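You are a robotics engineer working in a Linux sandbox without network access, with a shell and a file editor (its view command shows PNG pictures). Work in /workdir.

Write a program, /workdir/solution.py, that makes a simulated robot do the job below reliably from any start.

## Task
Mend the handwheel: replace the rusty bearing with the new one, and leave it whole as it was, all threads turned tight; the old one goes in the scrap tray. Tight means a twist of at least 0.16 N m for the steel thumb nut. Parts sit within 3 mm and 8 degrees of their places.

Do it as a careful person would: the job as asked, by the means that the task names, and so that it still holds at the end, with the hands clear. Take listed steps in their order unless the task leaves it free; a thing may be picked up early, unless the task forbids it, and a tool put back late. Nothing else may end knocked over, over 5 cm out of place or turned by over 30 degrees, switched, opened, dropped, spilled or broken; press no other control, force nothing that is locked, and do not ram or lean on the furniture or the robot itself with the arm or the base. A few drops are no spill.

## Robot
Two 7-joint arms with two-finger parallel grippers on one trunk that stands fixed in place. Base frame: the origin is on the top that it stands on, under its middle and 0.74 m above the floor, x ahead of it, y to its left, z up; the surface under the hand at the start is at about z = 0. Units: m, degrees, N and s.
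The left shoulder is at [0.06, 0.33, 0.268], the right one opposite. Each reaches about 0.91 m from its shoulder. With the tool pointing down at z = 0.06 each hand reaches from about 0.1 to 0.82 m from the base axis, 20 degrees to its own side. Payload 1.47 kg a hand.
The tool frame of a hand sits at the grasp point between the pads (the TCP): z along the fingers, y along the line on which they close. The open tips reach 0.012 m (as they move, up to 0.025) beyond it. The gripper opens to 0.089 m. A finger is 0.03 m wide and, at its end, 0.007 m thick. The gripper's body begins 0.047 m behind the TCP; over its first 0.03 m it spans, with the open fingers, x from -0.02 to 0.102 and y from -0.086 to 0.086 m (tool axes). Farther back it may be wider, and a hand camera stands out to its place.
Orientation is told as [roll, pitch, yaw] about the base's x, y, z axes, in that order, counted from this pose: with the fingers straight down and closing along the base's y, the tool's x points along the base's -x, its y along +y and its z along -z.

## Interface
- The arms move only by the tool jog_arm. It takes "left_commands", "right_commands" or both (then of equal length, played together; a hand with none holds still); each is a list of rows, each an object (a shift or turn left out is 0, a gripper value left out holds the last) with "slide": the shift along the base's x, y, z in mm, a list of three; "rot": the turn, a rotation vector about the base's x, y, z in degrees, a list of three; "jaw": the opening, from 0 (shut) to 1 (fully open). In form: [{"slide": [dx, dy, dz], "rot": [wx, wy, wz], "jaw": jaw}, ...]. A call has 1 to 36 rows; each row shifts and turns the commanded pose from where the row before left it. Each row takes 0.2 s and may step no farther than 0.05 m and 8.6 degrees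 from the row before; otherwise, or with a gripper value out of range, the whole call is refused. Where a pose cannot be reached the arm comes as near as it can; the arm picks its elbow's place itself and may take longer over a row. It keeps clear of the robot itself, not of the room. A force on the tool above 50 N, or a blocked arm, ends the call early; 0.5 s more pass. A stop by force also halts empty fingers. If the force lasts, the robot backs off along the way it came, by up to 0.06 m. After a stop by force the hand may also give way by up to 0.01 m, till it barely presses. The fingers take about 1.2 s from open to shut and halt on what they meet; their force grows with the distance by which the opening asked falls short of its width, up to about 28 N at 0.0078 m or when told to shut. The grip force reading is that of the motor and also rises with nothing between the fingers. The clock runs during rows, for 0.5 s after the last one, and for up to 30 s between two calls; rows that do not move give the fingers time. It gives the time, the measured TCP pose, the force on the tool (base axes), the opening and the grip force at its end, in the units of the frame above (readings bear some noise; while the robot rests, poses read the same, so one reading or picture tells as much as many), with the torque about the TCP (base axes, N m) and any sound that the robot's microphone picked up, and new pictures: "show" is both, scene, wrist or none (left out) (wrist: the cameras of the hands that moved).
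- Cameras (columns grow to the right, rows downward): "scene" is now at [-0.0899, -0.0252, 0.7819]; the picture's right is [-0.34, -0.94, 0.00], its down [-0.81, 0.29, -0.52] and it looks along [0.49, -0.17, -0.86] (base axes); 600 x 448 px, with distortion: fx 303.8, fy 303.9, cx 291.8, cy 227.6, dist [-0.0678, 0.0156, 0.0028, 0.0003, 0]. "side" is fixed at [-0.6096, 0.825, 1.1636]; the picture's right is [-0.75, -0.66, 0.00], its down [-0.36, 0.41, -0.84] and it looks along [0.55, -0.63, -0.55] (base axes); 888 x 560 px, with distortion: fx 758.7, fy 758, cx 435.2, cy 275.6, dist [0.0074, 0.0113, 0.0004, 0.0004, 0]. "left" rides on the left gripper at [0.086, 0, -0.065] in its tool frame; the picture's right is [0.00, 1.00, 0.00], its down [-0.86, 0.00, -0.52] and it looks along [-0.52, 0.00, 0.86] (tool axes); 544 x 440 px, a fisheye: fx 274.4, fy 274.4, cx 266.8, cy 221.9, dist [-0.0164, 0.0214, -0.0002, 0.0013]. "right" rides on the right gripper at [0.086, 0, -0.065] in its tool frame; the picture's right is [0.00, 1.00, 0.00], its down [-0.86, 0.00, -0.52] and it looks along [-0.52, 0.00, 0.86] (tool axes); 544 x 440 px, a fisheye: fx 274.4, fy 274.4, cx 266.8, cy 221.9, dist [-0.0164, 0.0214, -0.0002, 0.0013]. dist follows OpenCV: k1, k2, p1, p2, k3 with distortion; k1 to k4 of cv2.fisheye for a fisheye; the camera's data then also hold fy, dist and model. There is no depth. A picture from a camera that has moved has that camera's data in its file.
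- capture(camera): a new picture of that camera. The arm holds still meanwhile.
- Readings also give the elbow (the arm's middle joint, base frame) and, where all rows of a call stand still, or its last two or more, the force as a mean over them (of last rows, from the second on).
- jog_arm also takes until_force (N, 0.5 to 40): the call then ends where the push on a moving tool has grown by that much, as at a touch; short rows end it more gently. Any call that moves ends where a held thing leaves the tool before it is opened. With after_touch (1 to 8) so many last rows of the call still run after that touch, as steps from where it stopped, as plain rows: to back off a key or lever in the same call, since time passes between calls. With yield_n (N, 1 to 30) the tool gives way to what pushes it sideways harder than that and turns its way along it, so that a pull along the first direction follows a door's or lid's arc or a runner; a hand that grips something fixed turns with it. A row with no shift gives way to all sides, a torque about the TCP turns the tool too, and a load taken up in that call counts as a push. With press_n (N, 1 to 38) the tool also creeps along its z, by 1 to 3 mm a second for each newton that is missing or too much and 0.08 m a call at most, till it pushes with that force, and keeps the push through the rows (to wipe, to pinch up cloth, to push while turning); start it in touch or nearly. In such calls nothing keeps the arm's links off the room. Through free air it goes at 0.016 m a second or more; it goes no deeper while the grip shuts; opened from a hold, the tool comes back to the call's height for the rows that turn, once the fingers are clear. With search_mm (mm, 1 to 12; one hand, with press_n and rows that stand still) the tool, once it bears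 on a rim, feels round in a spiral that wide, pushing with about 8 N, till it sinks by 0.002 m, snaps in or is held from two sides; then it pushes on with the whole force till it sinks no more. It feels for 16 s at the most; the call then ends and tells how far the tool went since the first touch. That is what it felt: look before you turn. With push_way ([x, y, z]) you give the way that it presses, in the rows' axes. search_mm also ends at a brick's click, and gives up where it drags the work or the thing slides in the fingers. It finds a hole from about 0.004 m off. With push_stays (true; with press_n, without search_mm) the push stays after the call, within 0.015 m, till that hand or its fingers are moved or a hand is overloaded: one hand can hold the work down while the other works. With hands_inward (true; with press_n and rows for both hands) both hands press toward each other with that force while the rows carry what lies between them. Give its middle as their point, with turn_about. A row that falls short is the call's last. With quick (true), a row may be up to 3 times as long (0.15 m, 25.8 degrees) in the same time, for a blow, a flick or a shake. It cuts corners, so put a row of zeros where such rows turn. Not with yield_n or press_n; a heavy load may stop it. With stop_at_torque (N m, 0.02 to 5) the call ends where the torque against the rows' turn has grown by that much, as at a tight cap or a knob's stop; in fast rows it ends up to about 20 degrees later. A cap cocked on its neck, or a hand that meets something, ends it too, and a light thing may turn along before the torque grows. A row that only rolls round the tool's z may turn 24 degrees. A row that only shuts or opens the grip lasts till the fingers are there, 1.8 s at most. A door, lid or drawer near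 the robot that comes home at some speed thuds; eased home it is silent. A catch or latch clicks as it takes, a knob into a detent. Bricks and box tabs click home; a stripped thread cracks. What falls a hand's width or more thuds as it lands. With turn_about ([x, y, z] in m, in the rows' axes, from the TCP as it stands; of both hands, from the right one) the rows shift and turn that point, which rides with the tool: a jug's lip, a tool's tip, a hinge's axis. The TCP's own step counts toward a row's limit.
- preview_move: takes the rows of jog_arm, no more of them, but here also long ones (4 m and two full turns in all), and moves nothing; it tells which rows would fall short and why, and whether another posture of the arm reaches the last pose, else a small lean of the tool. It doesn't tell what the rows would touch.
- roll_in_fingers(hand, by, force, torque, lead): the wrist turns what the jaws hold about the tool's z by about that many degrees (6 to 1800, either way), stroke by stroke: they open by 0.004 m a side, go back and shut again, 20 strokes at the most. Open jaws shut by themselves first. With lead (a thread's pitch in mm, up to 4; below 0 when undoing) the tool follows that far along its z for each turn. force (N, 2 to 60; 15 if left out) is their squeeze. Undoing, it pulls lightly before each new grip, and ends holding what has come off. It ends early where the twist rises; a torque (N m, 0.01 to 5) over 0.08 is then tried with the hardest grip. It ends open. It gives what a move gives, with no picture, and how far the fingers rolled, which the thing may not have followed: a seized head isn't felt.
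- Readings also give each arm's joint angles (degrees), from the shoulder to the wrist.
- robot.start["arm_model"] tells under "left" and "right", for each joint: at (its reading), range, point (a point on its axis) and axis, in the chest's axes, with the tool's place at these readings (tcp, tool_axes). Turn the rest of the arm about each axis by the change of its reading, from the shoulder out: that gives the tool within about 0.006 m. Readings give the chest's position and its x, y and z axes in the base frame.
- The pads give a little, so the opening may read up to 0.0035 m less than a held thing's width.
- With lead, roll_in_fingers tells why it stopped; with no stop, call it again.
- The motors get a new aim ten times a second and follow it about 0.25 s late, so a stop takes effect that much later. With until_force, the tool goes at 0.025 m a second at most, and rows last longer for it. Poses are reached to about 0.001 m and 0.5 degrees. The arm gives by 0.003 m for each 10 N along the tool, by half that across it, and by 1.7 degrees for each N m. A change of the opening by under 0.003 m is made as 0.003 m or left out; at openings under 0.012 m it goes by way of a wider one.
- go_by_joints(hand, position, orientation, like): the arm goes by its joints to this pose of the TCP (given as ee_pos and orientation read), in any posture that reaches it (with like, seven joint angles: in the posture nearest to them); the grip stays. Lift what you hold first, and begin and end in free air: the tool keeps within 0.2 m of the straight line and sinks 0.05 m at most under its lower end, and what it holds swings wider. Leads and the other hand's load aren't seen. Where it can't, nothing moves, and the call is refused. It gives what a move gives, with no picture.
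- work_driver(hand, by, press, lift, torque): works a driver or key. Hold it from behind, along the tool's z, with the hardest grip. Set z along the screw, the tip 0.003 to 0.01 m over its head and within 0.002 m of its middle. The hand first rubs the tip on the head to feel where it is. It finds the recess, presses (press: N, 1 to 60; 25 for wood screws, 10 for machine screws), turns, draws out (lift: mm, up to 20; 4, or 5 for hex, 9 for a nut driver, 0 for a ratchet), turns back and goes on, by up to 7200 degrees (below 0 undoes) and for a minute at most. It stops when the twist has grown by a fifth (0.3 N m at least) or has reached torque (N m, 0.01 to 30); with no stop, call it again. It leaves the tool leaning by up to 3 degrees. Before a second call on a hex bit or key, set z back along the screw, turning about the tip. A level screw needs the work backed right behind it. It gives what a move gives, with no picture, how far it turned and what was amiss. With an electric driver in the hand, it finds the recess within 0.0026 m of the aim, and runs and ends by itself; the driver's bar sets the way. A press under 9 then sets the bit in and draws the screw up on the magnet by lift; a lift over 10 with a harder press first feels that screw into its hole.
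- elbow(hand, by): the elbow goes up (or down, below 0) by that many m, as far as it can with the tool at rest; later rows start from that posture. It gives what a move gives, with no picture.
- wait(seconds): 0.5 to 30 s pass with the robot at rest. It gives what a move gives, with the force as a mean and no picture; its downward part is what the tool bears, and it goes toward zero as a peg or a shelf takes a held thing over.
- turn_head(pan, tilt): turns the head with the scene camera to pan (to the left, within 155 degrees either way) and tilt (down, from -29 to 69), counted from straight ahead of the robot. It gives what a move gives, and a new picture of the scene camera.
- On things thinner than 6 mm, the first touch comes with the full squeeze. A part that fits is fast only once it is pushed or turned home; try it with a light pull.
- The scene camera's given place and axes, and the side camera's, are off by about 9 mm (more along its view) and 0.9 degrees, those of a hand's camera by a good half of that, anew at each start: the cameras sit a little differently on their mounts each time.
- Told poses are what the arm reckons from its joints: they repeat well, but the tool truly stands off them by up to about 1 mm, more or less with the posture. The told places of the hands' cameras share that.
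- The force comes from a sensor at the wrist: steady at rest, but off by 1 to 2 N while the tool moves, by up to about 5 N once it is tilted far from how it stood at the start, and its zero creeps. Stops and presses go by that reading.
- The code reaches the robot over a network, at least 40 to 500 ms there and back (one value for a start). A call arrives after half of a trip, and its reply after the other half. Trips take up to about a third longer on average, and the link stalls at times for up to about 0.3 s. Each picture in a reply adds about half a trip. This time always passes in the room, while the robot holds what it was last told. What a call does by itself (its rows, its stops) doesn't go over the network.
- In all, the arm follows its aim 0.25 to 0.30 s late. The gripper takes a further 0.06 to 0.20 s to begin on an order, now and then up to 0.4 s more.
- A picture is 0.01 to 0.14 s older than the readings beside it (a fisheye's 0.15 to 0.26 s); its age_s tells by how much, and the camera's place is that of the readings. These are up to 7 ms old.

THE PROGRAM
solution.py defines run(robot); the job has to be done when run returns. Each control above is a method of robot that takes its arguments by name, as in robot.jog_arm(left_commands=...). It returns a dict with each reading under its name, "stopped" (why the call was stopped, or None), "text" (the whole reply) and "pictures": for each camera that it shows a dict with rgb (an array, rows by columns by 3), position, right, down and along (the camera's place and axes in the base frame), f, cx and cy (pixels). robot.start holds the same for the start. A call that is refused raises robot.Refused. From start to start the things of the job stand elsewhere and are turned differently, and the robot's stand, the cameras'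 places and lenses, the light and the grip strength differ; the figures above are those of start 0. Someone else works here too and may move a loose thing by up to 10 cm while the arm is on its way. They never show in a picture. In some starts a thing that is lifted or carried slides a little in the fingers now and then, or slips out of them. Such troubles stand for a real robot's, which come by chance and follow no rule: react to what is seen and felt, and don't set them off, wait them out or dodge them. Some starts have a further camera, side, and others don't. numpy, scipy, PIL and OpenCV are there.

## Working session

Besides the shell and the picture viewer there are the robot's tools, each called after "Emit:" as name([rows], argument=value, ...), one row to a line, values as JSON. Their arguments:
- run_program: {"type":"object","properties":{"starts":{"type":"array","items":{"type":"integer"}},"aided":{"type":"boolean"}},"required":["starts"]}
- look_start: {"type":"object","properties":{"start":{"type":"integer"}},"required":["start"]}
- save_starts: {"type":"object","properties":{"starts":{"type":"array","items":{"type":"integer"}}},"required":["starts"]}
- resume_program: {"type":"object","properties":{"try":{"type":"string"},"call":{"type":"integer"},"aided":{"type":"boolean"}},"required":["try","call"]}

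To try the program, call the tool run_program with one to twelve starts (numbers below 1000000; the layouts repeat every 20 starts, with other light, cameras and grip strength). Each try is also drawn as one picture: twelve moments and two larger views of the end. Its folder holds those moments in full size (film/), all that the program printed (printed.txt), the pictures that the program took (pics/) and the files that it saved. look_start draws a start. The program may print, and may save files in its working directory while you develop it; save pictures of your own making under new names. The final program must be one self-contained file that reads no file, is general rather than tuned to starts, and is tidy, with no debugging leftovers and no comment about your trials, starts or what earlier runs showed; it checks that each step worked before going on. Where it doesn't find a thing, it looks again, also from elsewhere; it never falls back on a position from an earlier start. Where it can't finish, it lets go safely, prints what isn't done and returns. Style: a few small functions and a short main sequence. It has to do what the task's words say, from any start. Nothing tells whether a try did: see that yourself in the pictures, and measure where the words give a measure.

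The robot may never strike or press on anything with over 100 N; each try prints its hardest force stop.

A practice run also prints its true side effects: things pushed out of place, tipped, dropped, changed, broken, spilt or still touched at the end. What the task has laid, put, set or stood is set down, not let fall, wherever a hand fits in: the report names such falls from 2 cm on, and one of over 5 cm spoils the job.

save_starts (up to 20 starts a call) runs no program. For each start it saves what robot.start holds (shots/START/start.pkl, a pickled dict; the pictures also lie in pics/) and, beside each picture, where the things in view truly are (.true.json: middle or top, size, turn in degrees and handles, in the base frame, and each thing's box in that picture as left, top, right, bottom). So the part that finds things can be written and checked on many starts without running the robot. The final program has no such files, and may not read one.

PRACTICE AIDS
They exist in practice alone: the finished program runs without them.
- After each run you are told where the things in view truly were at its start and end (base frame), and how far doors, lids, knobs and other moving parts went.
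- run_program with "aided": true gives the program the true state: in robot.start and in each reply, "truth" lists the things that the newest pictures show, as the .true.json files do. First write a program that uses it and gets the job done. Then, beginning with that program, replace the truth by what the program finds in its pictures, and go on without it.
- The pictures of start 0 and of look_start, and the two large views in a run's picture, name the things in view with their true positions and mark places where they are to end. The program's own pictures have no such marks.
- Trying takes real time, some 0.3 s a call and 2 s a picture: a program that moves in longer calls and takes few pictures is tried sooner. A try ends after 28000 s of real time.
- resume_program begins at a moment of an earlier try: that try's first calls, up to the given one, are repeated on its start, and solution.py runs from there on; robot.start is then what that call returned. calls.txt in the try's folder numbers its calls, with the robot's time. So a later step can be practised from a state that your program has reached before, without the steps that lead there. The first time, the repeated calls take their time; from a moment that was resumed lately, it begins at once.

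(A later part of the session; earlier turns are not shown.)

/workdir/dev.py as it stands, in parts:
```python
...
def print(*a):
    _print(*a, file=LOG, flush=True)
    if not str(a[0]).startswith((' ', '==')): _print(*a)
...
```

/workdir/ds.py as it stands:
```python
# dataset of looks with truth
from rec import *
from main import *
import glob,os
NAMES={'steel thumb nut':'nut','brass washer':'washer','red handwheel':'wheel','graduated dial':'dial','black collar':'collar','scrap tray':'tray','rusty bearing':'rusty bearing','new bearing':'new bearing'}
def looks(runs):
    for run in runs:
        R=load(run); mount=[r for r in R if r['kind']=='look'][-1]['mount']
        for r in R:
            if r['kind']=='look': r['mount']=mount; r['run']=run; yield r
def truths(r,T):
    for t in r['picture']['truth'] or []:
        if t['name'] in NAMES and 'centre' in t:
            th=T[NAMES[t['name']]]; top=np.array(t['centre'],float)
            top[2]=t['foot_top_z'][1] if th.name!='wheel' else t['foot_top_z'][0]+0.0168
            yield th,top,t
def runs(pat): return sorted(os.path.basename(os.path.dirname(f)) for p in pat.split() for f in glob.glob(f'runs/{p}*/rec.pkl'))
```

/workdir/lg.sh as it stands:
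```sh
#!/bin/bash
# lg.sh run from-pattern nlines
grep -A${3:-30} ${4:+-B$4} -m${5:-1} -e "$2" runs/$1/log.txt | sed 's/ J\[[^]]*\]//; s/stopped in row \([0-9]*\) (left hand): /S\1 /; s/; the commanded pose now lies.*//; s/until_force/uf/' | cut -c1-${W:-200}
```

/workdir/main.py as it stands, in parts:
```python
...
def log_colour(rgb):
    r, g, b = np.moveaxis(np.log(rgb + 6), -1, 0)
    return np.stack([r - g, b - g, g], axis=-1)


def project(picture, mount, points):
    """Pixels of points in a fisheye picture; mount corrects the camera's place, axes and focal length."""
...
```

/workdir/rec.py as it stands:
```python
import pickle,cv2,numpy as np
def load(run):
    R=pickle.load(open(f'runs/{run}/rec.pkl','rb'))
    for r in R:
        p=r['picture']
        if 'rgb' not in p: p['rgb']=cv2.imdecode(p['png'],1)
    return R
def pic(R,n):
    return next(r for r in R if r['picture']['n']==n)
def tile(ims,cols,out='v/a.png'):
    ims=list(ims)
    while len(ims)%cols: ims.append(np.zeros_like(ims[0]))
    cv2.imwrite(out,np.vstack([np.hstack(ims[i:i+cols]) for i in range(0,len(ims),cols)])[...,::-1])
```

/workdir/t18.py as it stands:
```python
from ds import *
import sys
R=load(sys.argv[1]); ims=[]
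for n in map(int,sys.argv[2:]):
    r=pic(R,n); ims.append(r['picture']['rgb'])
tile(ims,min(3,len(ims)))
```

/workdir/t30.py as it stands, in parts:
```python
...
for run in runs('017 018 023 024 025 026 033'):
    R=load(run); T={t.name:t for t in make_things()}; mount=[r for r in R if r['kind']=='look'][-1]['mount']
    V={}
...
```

```bash
cd /workdir && sed -i "s/R=load(run); T=/R=load(run)\n    if len(R)<10: continue\n    T=/" t30.py && time python t30.py; python t31.py
```

```text
1225
nut 182 8
  match good [0.88 0.9  0.92 1.  ]  bad [0.09 0.16 0.34 0.4  0.73 0.77]
   eo good [ 52.  53.  74. 117. 145.]  bad [ 2.  7. 10. 28. 79. 88.]
   ei good [  7.  14.  20. 141. 176.]  bad [ 7. 11. 12. 14. 20. 36.]
  off lo [[0.18, 0.11, 0.27], [0.18, 0.12, 0.37]] hi [[0.22, 0.18, 1.07], [0.24, 0.21, 1.16]] ((0.2, 0.15, 0.85), (0.11, 0.11, 0.8))
      024_start53 195 m0.88 d0.14 [0.2  0.16 0.75] [ 0.03  0.02 -0.11] [157. 167. 172.] 150 20
      024_start51 156 m0.88 d0.19 [0.24 0.13 0.74] [ 0.02  0.04 -0.02] [122. 133. 131.] 90 110
      026_start48 125 m0.90 d0.15 [0.2  0.17 0.71] [ 0.02  0.02 -0.04] [166. 167. 162.] 151 21
      026_start47 142 m0.90 d0.15 [0.22 0.14 0.27] [ 0.01 -0.   -0.11] [112. 103.  91.] 66 15
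      026_start47 134 m0.91 d0.46 [0.2  0.21 1.03] [0.06 0.05 0.1 ] [222. 211. 199.] 87 167
washer 136 30
  match good [0.04 0.07 0.19 1.  ]  bad [0.4  0.42 0.42 0.43 0.44 0.48]
   eo good [ 30.  49.  57. 100. 150.]  bad [18. 18. 18. 25. 29. 36.]
   ei good [ 22.  51.  70. 110. 169.]  bad [18. 23. 24. 25. 25. 26.]
  off lo [[0.16, -0.84, 0.22], [0.17, -0.83, 0.26]] hi [[0.44, -0.43, 1.17], [0.45, -0.33, 1.18]] ((0.35, -0.6, 0.5), (0.15, 0.6, 1.1))
      033_start56 281 m0.04 d0.29 [ 0.16 -0.67  0.74] [ 0.02  0.01 -0.06] [254. 252. 104.] 181 206
      033_start56 281 m0.04 d0.29 [ 0.16 -0.67  0.75] [ 0.02  0.01 -0.06] [254. 252. 104.] 182 207
      033_start56 468 m0.15 d0.16 [ 0.17 -0.43  0.93] [0.06 0.02 0.02] [255. 254. 133.] 193 220
      033_start56 468 m0.15 d0.16 [ 0.17 -0.43  0.93] [0.06 0.02 0.02] [255. 254. 133.] 193 218
      033_start56 501 m0.15 d0.16 [ 0.17 -0.43  0.96] [0.06 0.02 0.02] [255. 254. 133.] 202 210
dial 162 40
  match good [0.44 0.88 0.95 0.99]  bad [0.6  0.65 0.65 0.66 0.66 0.67]
   eo good [ 1.  2.  3. 71. 98.]  bad [ 7.  7.  8. 10. 10. 21.]
   ei good [  2.   4.  59. 157. 192.]  bad [34. 35. 39. 40. 43. 70.]
  off lo [[0.16, 0.13, -0.49], [0.19, 0.13, 0.48]] hi [[0.22, 0.18, 1.13], [0.23, 0.2, 1.16]] ((0.2, 0.15, 0.85), (0.11, 0.11, 0.8))
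      023_start49 236 m0.44 d0.18 [ 0.19  0.13 -0.49] [ 0.05  0.05 -0.1 ] [39. 41. 37.] 38 2
      024_start53 255 m0.88 d0.15 [0.2  0.16 0.84] [ 0.02  0.02 -0.18] [191. 203. 208.] 122 193
      018_start41 246 m0.88 d0.14 [0.21 0.17 1.05] [ 0.06  0.06 -0.09] [201. 217. 226.] 127 247
      023_start52 277 m0.91 d0.14 [0.21 0.18 1.  ] [ 0.04  0.04 -0.07] [189. 191. 186.] 98 197
      025_start43 236 m0.92 d0.14 [0.21 0.13 0.44] [ 0.    0.   -0.26] [113. 114. 102.] 3 6
collar 142 23
  match good [0.47 0.6  0.62 0.96]  bad [0.63 0.63 0.63 0.64 0.64 0.96]
   eo good [ 4.  6.  7.  8. 11.]  bad [ 8. 11. 12. 13. 14. 26.]
   ei good [ 4. 19. 25. 35. 52.]  bad [ 6.  9. 14. 25. 42. 66.]
  off lo [[0.17, 0.13, -0.63], [0.17, 0.18, -0.53]] hi [[0.2, 0.21, 0.3], [0.21, 0.22, 0.32]] ((0.19, 0.19, -0.2), (0.11, 0.13, 0.7))
      018_start36 232 m0.47 d0.43 [ 0.19  0.13 -0.49] [ 0.11  0.07 -0.35] [45. 44. 38.] 4 4
      033_start61 293 m0.60 d0.15 [0.2 0.2 0.3] [0.07 0.06 0.04] [102. 102. 100.] 53 126
      033_start61 315 m0.61 d0.15 [0.2  0.2  0.32] [0.07 0.06 0.04] [ 99. 100.  98.] 55 122
      033_start61 238 m0.61 d0.15 [0.2  0.2  0.27] [0.07 0.06 0.  ] [99. 99. 98.] 55 120
      033_start61 238 m0.61 d0.15 [0.2  0.2  0.27] [0.07 0.06 0.  ] [ 99. 100.  98.] 57 122
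rusty bearing 45 0
  match good [0.92 0.93 0.95 0.96]  bad []
   eo good [12. 12. 14. 17. 19.]  bad []
   ei good [19. 19. 20. 25. 30.]  bad []
  off lo [[0.78, -0.39, -0.52], [0.78, -0.38, -0.5]] hi [[0.82, -0.32, -0.32], [0.83, -0.31, -0.3]] ((0.8, -0.37, -0.45), (0.28, 0.27, 0.7))
      023_start44 205 m0.92 d0.30 [ 0.79 -0.34 -0.39] [ 0.47 -0.71  0.15] [79. 42. 22.] 21 20
      017_start30 181 m0.94 d0.30 [ 0.8  -0.36 -0.39] [ 0.48 -0.79  0.17] [76. 39. 19.] 24 30
      018_start39 183 m0.95 d0.28 [ 0.8  -0.33 -0.33] [ 0.47 -0.72  0.25] [81. 46. 26.] 20 23
      033_start57 185 m0.95 d0.30 [ 0.8  -0.35 -0.33] [ 0.48 -0.75  0.23] [77. 41. 21.] 15 19
      018_start37 183 m0.95 d0.29 [ 0.8  -0.33 -0.36] [ 0.48 -0.74  0.2 ] [90. 49. 26.] 20 29
new bearing 298 55
  match good [0.49 0.52 0.77 1.  ]  bad [0.67 0.67 0.68 0.69 0.7  0.73]
   eo good [  0.  12.  30.  98. 126.]  bad [31. 31. 32. 32. 32. 34.]
   ei good [  6.  19.  64. 105. 146.]  bad [ 79.  85. 101. 106. 114. 159.]
  off lo [[0.18, 0.12, 0.19], [0.19, 0.12, 0.29]] hi [[0.22, 0.18, 1.01], [0.27, 0.18, 1.14]] ((0.2, 0.15, 0.85), (0.11, 0.11, 0.8))
      024_start48 14 m0.49 d0.40 [0.27 0.12 0.19] [ 0.07  0.02 -0.22] [142. 106.  96.] 21 17
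      026_start48 14 m0.49 d0.40 [0.25 0.13 0.22] [ 0.08  0.02 -0.25] [143. 111. 101.] 17 17
      025_start48 14 m0.49 d0.40 [0.27 0.12 0.23] [ 0.07  0.02 -0.22] [143. 111. 100.] 20 19
      033_start65 8 m0.52 d0.39 [0.24 0.14 0.53] [ 0.33  0.05 -0.31] [118. 121. 115.] 16 30
      018_start37 14 m0.55 d0.41 [0.22 0.12 0.44] [ 0.06  0.01 -0.16] [139. 136. 127.] 22 27
real	0m36.590s
user	0m35.980s
sys	0m0.664s
```

```bash
cd /workdir && cat > t32.py <<'E'
from t31 import *
def lik(rgb,table,colour):
    off=(log_colour(rgb)-table-colour[0])/colour[1]
    off[...,:2]*=rgb[...,::2]<245
    return np.clip(2.5-2*abs(off).max(axis=-1),0,1)
for name in T:
    th=T[name]; col=th.colour
    if name=='collar': col=(0.19,0.19,-0.1),(0.1,0.12,0.8)
    Q=[p for p in P if p['name']==name]
    if not Q: continue
    for p in Q: p['m2']=lik(p['face'],p['table'],col).mean()-lik(p['beside'],p['table'],col).mean()
    G=[p for p in Q if p['good']]; B=[p for p in Q if not p['good']]
    print(name,'good',np.percentile([p['m2'] for p in G],[0,1,5,25]).round(2))
    seen=set()
    for p in sorted(B,key=lambda p:-p['m2']):
        key=(p['run'],tuple(p['top'].round(2)))
        if p['m2']>0.3 and key not in seen and len(seen)<12 and not(p['err']!=p['err'] and p['m2']>0.85):
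            seen.add(key); print('    ',p['run'],p['n'],'m%.2f->%.2f d%.2f err%.3f tilt%s dz%.3f prior%.4f'%(p['m'],p['m2'],p['dist'],p['err'],p['tilt'],p['dz'],p['prior']),p['top'].round(3),'%.0f %.0f'%(p['eo'],p['ei']))
E
python t32.py
```

```text
nut good [0.88 0.9  0.92 1.  ]
     025_start41 142 m1.00->1.00 d0.40 err0.005 tilt180 dz-0.001 prior0.0013 [0.201 0.107 0.018] 177 192
     026_start52 125 m0.92->0.92 d0.14 err0.004 tilt180 dz-0.001 prior0.0026 [0.276 0.187 0.018] 99 6
     023_start35 337 m0.92->0.92 d0.15 err0.005 tilt180 dz-0.001 prior0.0025 [0.4   0.351 0.018] 114 19
     023_start35 100 m0.91->0.91 d0.15 err0.005 tilt180 dz-0.001 prior0.0019 [0.351 0.319 0.018] 122 18
     023_start35 356 m0.89->0.89 d0.15 err0.005 tilt180 dz-0.001 prior0.0022 [0.406 0.359 0.018] 153 16
     026_start43 177 m0.88->0.88 d0.15 err0.004 tilt180 dz-0.001 prior0.0032 [0.285 0.393 0.018] 105 15
     026_start43 159 m0.88->0.88 d0.15 err0.004 tilt180 dz-0.001 prior0.0027 [0.281 0.364 0.018] 145 19
     026_start41 124 m0.88->0.88 d0.14 err0.005 tilt180 dz-0.001 prior0.0028 [0.403 0.092 0.018] 91 12
     025_start41 150 m0.87->0.87 d0.14 err0.004 tilt180 dz-0.001 prior0.0039 [0.203 0.1   0.018] 194 20
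     023_start35 479 m0.77->0.77 d0.16 err0.040 tilt180 dz-0.001 prior0.0013 [ 0.363 -0.001  0.018] 88 14
     023_start46 468 m0.73->0.73 d0.71 err0.589 tilt0 dz-0.001 prior0.0084 [0.063 0.263 0.018] 79 36
     023_start46 465 m0.40->0.40 d0.47 err0.492 tilt0 dz-0.001 prior0.0025 [ 0.52  -0.056  0.018] 7 20
washer good [0.92 0.94 1.   1.  ]
     033_start62 442 m0.99->0.99 d0.42 err0.002 tilt14 dz0.007 prior0.0012 [ 0.306 -0.003  0.005] 87 130
     033_start56 407 m0.48->0.48 d0.44 err0.400 tilt0 dz0.000 prior0.0047 [ 0.422 -0.137  0.005] 18 7
     033_start56 335 m0.44->0.44 d0.44 err0.349 tilt0 dz0.000 prior0.0069 [ 0.423 -0.116  0.005] 10 26
     033_start56 331 m0.43->0.43 d0.42 err0.358 tilt0 dz0.000 prior0.0099 [ 0.422 -0.126  0.005] 12 6
     033_start56 416 m0.42->0.42 d0.53 err0.348 tilt0 dz0.000 prior0.0115 [ 0.433 -0.082  0.005] 15 17
     033_start56 316 m0.40->0.40 d0.53 err0.317 tilt0 dz0.000 prior0.0114 [ 0.437 -0.081  0.005] 14 12
     033_start56 410 m0.37->0.37 d0.49 err0.369 tilt0 dz0.000 prior0.0099 [ 0.42  -0.106  0.005] 14 24
     033_start56 338 m0.36->0.36 d0.43 err0.326 tilt0 dz0.000 prior0.0056 [ 0.463 -0.085  0.005] 8 3
dial good [0.44 0.88 0.95 0.99]
     024_start53 302 m1.00->1.00 d0.26 err0.004 tilt180 dz0.000 prior0.0019 [ 0.112 -0.085  0.02 ] 2 6
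     025_start41 308 m1.00->1.00 d0.41 err0.004 tilt180 dz0.000 prior0.0021 [0.155 0.152 0.02 ] 42 296
     025_start48 589 m1.00->1.00 d0.46 err0.005 tilt180 dz0.000 prior0.0004 [0.085 0.125 0.02 ] 61 252
     026_start52 325 m1.00->1.00 d0.27 err0.004 tilt180 dz0.000 prior0.0046 [0.236 0.048 0.02 ] 3 17
     025_start41 348 m1.00->1.00 d0.42 err0.005 tilt180 dz0.000 prior0.0027 [0.13  0.129 0.02 ] 6 142
     025_start41 376 m1.00->1.00 d0.14 err0.004 tilt180 dz0.000 prior0.0020 [0.135 0.112 0.02 ] 3 5
     025_start41 357 m0.99->0.99 d0.14 err0.004 tilt180 dz0.000 prior0.0002 [0.129 0.123 0.02 ] 4 5
     025_start41 368 m0.99->0.99 d0.42 err0.005 tilt180 dz0.000 prior0.0009 [0.143 0.116 0.02 ] 45 292
     025_start41 297 m0.99->0.99 d0.26 err0.005 tilt180 dz0.000 prior0.0012 [0.153 0.152 0.02 ] 3 3
     026_start47 386 m0.95->0.95 d0.14 err0.005 tilt180 dz0.000 prior0.0027 [ 0.306 -0.01   0.02 ] 2 1
     025_start48 344 m0.67->0.67 d0.46 err0.014 tilt90 dz0.044 prior0.0027 [0.125 0.133 0.02 ] 7 23
     025_start48 449 m0.66->0.66 d0.50 err0.017 tilt90 dz0.049 prior0.0040 [0.129 0.155 0.02 ] 4 33
collar good [0.49 0.8  0.84 0.99]
     018_start31 214 m0.96->0.99 d0.11 err0.017 tilt0 dz0.000 prior0.0014 [ 0.309 -0.277  0.012] 13 42
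     017_start17 213 m0.63->0.72 d0.19 err0.017 tilt0 dz0.000 prior0.0023 [ 0.253 -0.152  0.012] 8 66
     018_start35 216 m0.64->0.62 d0.42 err0.223 tilt0 dz0.064 prior0.0007 [ 0.117 -0.071  0.012] 6 1
     018_start35 190 m0.64->0.62 d0.42 err0.331 tilt0 dz0.064 prior0.0018 [ 0.283 -0.207  0.012] 6 1
     018_start35 219 m0.62->0.60 d0.43 errnan tiltnan dznan prior0.0026 [0.531 0.365 0.012] 4 1
     018_start35 208 m0.63->0.59 d0.43 err0.253 tilt0 dz0.064 prior0.0006 [ 0.42  -0.049  0.012] 4 1
     018_start35 204 m0.63->0.59 d0.42 err0.090 tilt0 dz0.064 prior0.0011 [0.2   0.036 0.012] 6 1
     018_start35 222 m0.61->0.58 d0.43 err0.499 tilt0 dz0.064 prior0.0013 [ 0.379 -0.357  0.012] 4 1
     018_start35 187 m0.58->0.56 d0.42 err0.334 tilt0 dz0.064 prior0.0033 [ 0.397 -0.171  0.012] 7 1
     018_start35 212 m0.57->0.52 d0.42 err0.361 tilt0 dz0.064 prior0.0026 [ 0.297 -0.235  0.012] 2 1
     018_start35 184 m0.48->0.47 d0.43 err0.117 tilt0 dz0.064 prior0.0040 [0.338 0.171 0.012] 12 1
     018_start35 178 m0.55->0.46 d0.78 err0.683 tilt0 dz0.064 prior0.0030 [ 0.584 -0.465  0.012] 26 25
rusty bearing good [0.92 0.93 0.95 0.96]
new bearing good [0.49 0.52 0.77 1.  ]
     018_start41 8 m1.00->1.00 d0.42 err0.004 tilt0 dz0.000 prior0.0014 [ 0.218 -0.286  0.014] 115 90
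     025_start41 8 m1.00->1.00 d0.42 err0.005 tilt0 dz0.000 prior0.0008 [ 0.218 -0.286  0.014] 118 123
     026_start41 8 m1.00->1.00 d0.42 err0.004 tilt0 dz0.000 prior0.0014 [ 0.218 -0.286  0.014] 125 139
     033_start55 192 m0.99->0.99 d0.16 err0.009 tilt0 dz0.000 prior0.0009 [0.369 0.1   0.014] 210 225
     023_start52 10 m0.73->0.73 d0.65 err0.636 tilt0 dz0.000 prior0.0029 [0.59  0.138 0.014] 5 3
     023_start45 8 m0.70->0.70 d0.55 err0.268 tilt0 dz0.000 prior0.0037 [ 0.483 -0.289  0.014] 19 3
     026_start48 8 m0.69->0.69 d0.57 err0.384 tilt0 dz0.000 prior0.0006 [0.547 0.325 0.014] 26 21
     017_start28 8 m0.68->0.68 d0.51 err0.376 tilt0 dz0.000 prior0.0032 [ 0.107 -0.29   0.014] 25 25
     025_start48 8 m0.67->0.67 d0.57 err0.380 tilt0 dz0.000 prior0.0012 [0.546 0.32  0.014] 32 4
     023_start48 8 m0.67->0.67 d0.57 err0.381 tilt0 dz0.000 prior0.0020 [0.547 0.321 0.014] 29 6
     018_start38 10 m0.67->0.67 d0.77 err0.515 tilt0 dz0.000 prior0.0082 [0.345 0.454 0.014] 21 47
     024_start48 8 m0.67->0.67 d0.57 err0.382 tilt0 dz0.000 prior0.0028 [0.547 0.322 0.014] 30 5
```

```bash
cd /workdir && W=230 ./lg.sh 033_start58 "slipped" 14 12; python - <<'E'
from ds import *
R=load('033_start58'); print([r['picture']['n'] for r in R if r['kind']=='look'])
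E
```

```text
  #108 180s jog8  p[0.2198, 0.05, 0.2104] o[-0.1, -0.3, 179.4] F[0.2, -0.4, 0.1] M[0.05, 0.03, -0.01] g0.0416 
== reach wheel 
  #109 181s jog1  jaw0.050 p[0.2198, 0.05, 0.2103] o[-0.1, -0.3, 179.4] F[0.1, -0.4, 0.0] M[0.05, 0.01, -0.01] g0.0497 
 PLAN wheel [ 0.2314 -0.1305  0.1128] yaw 0 swing -110 0.2s
  #112 187s jog24  p[0.2429, -0.1299, 0.2105] o[0.0, 0.0, 0.5] F[0.2, 0.0, -0.2] M[0.0, 0.02, -0.01] g0.0497 
  #113 188s jog2  p[0.2433, -0.1306, 0.1905] o[0.0, 0.0, 0.0] F[0.1, -0.2, 0.0] M[0.03, 0.01, 0.0] g0.0497 
  #114 191s jog12 uf=5 p[0.2435, -0.1305, 0.1318] o[0.0, 0.0, 0.0] F[0.2, -0.6, 0.0] M[0.08, 0.03, 0.0] g0.0497 
  #115 192s jog2 uf=4 p[0.2428, -0.1304, 0.1263] o[0.0, 0.0, 0.0] F[0.2, -0.3, -0.1] M[0.04, 0.02, 0.0] g0.0497 
  #116 193s jog1  jaw0.000 p[0.2438, -0.1302, 0.1265] o[0.0, -0.1, 0.0] F[2.4, 0.1, 0.7] M[0.03, -0.03, -0.01] g0.0340 
== lift wheel
  #117 196s jog11 uf=12 p[0.2435, -0.1305, 0.1804] o[0.0, -0.1, 0.0] F[0.2, -0.2, -3.0] M[0.03, -0.01, -0.01] g0.0340 
  #118 198s jog2  p[0.2431, -0.1302, 0.2104] o[0.0, 0.0, 0.0] F[-0.1, -0.3, 0.1] M[0.04, -0.01, -0.01] g0.0016 S2 the held thing left the tool
Trying again: the wheel slipped out of the fingers.
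== recover wheel
  #119 199s jog1  jaw0.050 p[0.2431, -0.1302, 0.2102] o[0.0, 0.0, 0.0] F[0.0, -0.2, 0.0] M[0.03, 0.01, -0.01] g0.0500 
  #121 201s jog4  p[0.2313, -0.1309, 0.2103] o[-0.1, 0.0, 20.5] F[0.5, -0.2, 0.0] M[0.04, 0.07, -0.01] g0.0500 
 ONSPINDLE wheel False [ 0.2307 -0.1302  0.1967] 0.0 TRUE [0.222, -0.141, 0.154] yaw -83.0 tilt 31 z [0.072, 0.236]
== search wheel
  #124 203s jog5  p[0.231, -0.1308, 0.3097] o[-0.1, 0.0, 20.5] F[-0.1, -0.1, -0.1] M[0.0, -0.02, -0.01] g0.0500 
  #125 205s jog5  p[0.2008, -0.1396, 0.3105] o[0.2, 25.1, 16.4] F[0.4, -0.3, 0.1] M[0.05, 0.05, -0.04] g0.0500 
 LOCATE wheel #126 [ 0.2992 -0.0886  0.0168] -> [ 0.3004 -0.0946  0.0168] -141.9 m0.36 TRUE [0.222, -0.141, 0.154] yaw -83.0 tilt 31 z [0.072, 0.236]
  #128 208s jog5  p[0.2998, -0.1203, 0.3092] o[0.1, 24.9, 28.0] F[0.3, -0.2, 0.2] M[0.02, 0.03, -0.02] g0.0500 
 LOCATE wheel #129 [ 0.1487 -0.136   0.0168] -> [ 0.1506 -0.1315  0.0168] -4.3 m0.22 TRUE [0.222, -0.141, 0.154] yaw -83.0 tilt 31 z [0.072, 0.236]
  #131 210s jog6  p[0.2992, 0.0009, 0.3105] o[-0.3, 25.0, 36.0] F[0.4, 0.3, 0.1] M[-0.04, 0.04, 0.0] g0.0500 
 LOCATE wheel #132 [ 0.1513 -0.1783  0.0168] -> [ 0.1516 -0.1731  0.0168] -5.6 m0.08 TRUE [0.222, -0.141, 0.154] yaw -83.0 tilt 31 z [0.072, 0.236]
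  #134 214s jog10  p[0.3804, -0.2412, 0.3089] o[0.3, 24.8, 29.6] F[0.3, 0.1, 0.0] M[-0.02, 0.03, -0.01] g0.0500 
 LOCATE wheel #135 [ 0.1731 -0.0148  0.0168] -> [ 0.1791 -0.0276  0.0168] 272.8 m0.15 TRUE [0.222, -0.141, 0.154] yaw -83.0 tilt 31 z [0.072, 0.236]
[6, 8, 10, 12, 14, 16, 18, 20, 25, 86, 104, 122, 126, 129, 132, 135, 138, 141, 145, 149, 153, 157, 161, 165, 169, 173]
```

```bash
cd /workdir && W=200 ./lg.sh 033_start62 "washer slipped" 75 8 | grep -v "^  #.*jog1 " | cut -c1-190 | awk 'NR<14 || !/^  #/'
```

```text
  #309 490s jog3 uf=5 p[0.181, -0.0692, 0.0295] o[0.0, 0.0, 76.7] F[0.0, 0.5, 0.0] M[-0.07, 0.0, 0.01] g0.0465 
  #310 491s jog2 uf=4 p[0.1811, -0.0695, 0.0244] o[0.0, 0.1, 76.6] F[0.1, 0.5, -0.1] M[-0.08, 0.02, 0.01] g0.0465 
== lift washer
  #312 495s jog8  p[0.1818, -0.0696, 0.2088] o[0.0, 0.1, 77.0] F[0.1, 0.7, -0.2] M[-0.11, 0.02, 0.01] g0.0297 
== mount washer
 PLAN washer [0.2821 0.07   0.127 ] yaw 175 swing 45 0.3s
  #315 497s jog14  p[0.2428, 0.0161, 0.2096] o[0.3, -0.1, 137.5] F[0.1, 0.4, 0.3] M[-0.05, 0.02, 0.01] g0.0000 heard: thud S9 the held thing left the tool
Trying again: the washer slipped out of the fingers.
== recover washer
== search washer
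  #318 501s jog5  p[0.2432, 0.0162, 0.31] o[0.0, -0.1, 137.5] F[0.1, 0.5, 0.0] M[-0.08, 0.01, 0.02] g0.0455 
  #319 505s jog15  p[0.3004, -0.0006, 0.3109] o[0.0, 25.1, 36.1] F[0.1, 0.8, -0.2] M[-0.12, 0.03, 0.05] g0.0455 
 LOCATE washer #320 [ 0.305 -0.005  0.005] -> [ 0.3056 -0.0036  0.005 ] -83.5 m0.97 TRUE [0.304, -0.004, 0.006] yaw 82.0 tilt 14 z [0.0, 0.012]
== reach washer 
== reach washer 
== reach washer 
== reach washer 
Trying again: the hand finds no room round the washer.
== free washer
== reach wheel 
 PLAN wheel [0.2821 0.07   0.1128] yaw -0 swing -131 0.2s
== lift wheel
== park wheel
 PLAN wheel [ 0.18   -0.05    0.0168] yaw 93 swing -15 0.8s
 GRIP wheel #339 point [12.8 -0.  13.9] fit [12.8 -0.  14.7] -0.9  lean -0.3 -> -0.3 m0.72 top [ 0.1802 -0.0498  0.1946] TRUE [0.18, -0.049, 0.213] yaw 2.0 tilt 0 z [0.178, 0.247] OFF [-0.7 
== search washer
 LOCATE washer #347 [ 0.305  -0.0025  0.005 ] -> [ 0.3061 -0.0035  0.005 ] -83.5 m0.98 TRUE [0.304, -0.004, 0.006] yaw 82.0 tilt 14 z [0.0, 0.012]
== reach washer 
== reach washer 
== reach washer 
== reach washer 
Trying again: the hand finds no room round the washer.
== free washer
== drag washer
 PLAN washer [0.3025 0.0012 0.04  ] yaw 37 swing -89 0.3s
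== recover washer
== search washer
 LOCATE washer #366 [ 0.305  -0.0025  0.005 ] -> [ 0.3063 -0.0035  0.005 ] -83.5 m0.98 TRUE [0.304, -0.004, 0.006] yaw 82.0 tilt 14 z [0.0, 0.012]
== reach washer 
== reach washer 
== reach washer 
== reach washer 
Trying again: the hand finds no room round the washer.
```

```bash
cd /workdir && W=210 ./lg.sh 033_start62 "== drag washer" 12; python t18.py 033_start58 122 126 129 && cp v/a.png v/a1.png; python - <<'E'
from ds import *
R=load('033_start62'); ims=[]
for n in (347,366):
    r=pic(R,n); px=project(r['picture'],r['mount'],np.array([0.304,-0.004,0.006])).astype(int)
    ims.append(cv2.resize(r['picture']['rgb'][max(0,px[1]-60):max(0,px[1]-60)+120,px[0]-60:px[0]+60],None,fx=4,fy=4,interpolation=cv2.INTER_CUBIC))
tile(ims,2)
E
```

```text
== drag washer
 PLAN washer [0.3025 0.0012 0.04  ] yaw 37 swing -89 0.3s
  #354 549s jog5  p[0.2996, -0.0007, 0.2097] o[0.2, 24.9, 36.1] F[0.1, 0.8, 0.2] M[-0.1, 0.01, 0.05] g0.0465 
  #355 551s jog5  p[0.3025, 0.0012, 0.2108] o[-0.5, -0.1, 37.4] F[0.0, 0.8, 0.2] M[-0.12, 0.01, 0.01] g0.0465 
  #356 552s jog1  jaw0.000 p[0.3025, 0.0012, 0.2107] o[-0.5, -0.1, 37.4] F[0.1, 0.8, 0.2] M[-0.12, 0.02, 0.01] g0.0000 
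  #357 554s jog5  p[0.3022, 0.0019, 0.0949] o[0.1, 0.3, 36.9] F[0.2, 0.6, 0.1] M[-0.09, 0.03, 0.01] g0.0000 
  #358 559s jog35 uf=2 p[0.3025, 0.0008, 0.0532] o[0.2, 0.3, 37.0] F[0.3, 0.4, 0.8] M[-0.05, 0.07, 0.02] g0.0000 S23 TOUCH
  #359 562s jog11 press_n=3 p[0.3287, -0.0335, 0.0402] o[0.1, 0.3, 37.0] F[-0.4, 0.7, 0.1] M[-0.12, -0.05, 0.01] g0.0000 
  #360 564s jog7  p[0.3289, -0.0333, 0.2104] o[0.3, 0.0, 37.0] F[0.0, 0.8, 0.4] M[-0.13, 0.01, 0.01] g0.0000 
  #361 566s jog1  jaw0.046 p[0.3289, -0.0334, 0.2101] o[0.3, 0.0, 37.3] F[0.1, 0.7, 0.2] M[-0.1, 0.01, 0.01] g0.0455 
== recover washer
  #362 567s jog1  jaw0.046 p[0.3289, -0.0334, 0.2101] o[0.3, 0.0, 37.3] F[0.0, 0.6, 0.2] M[-0.1, 0.0, 0.01] g0.0455 
== search washer
```

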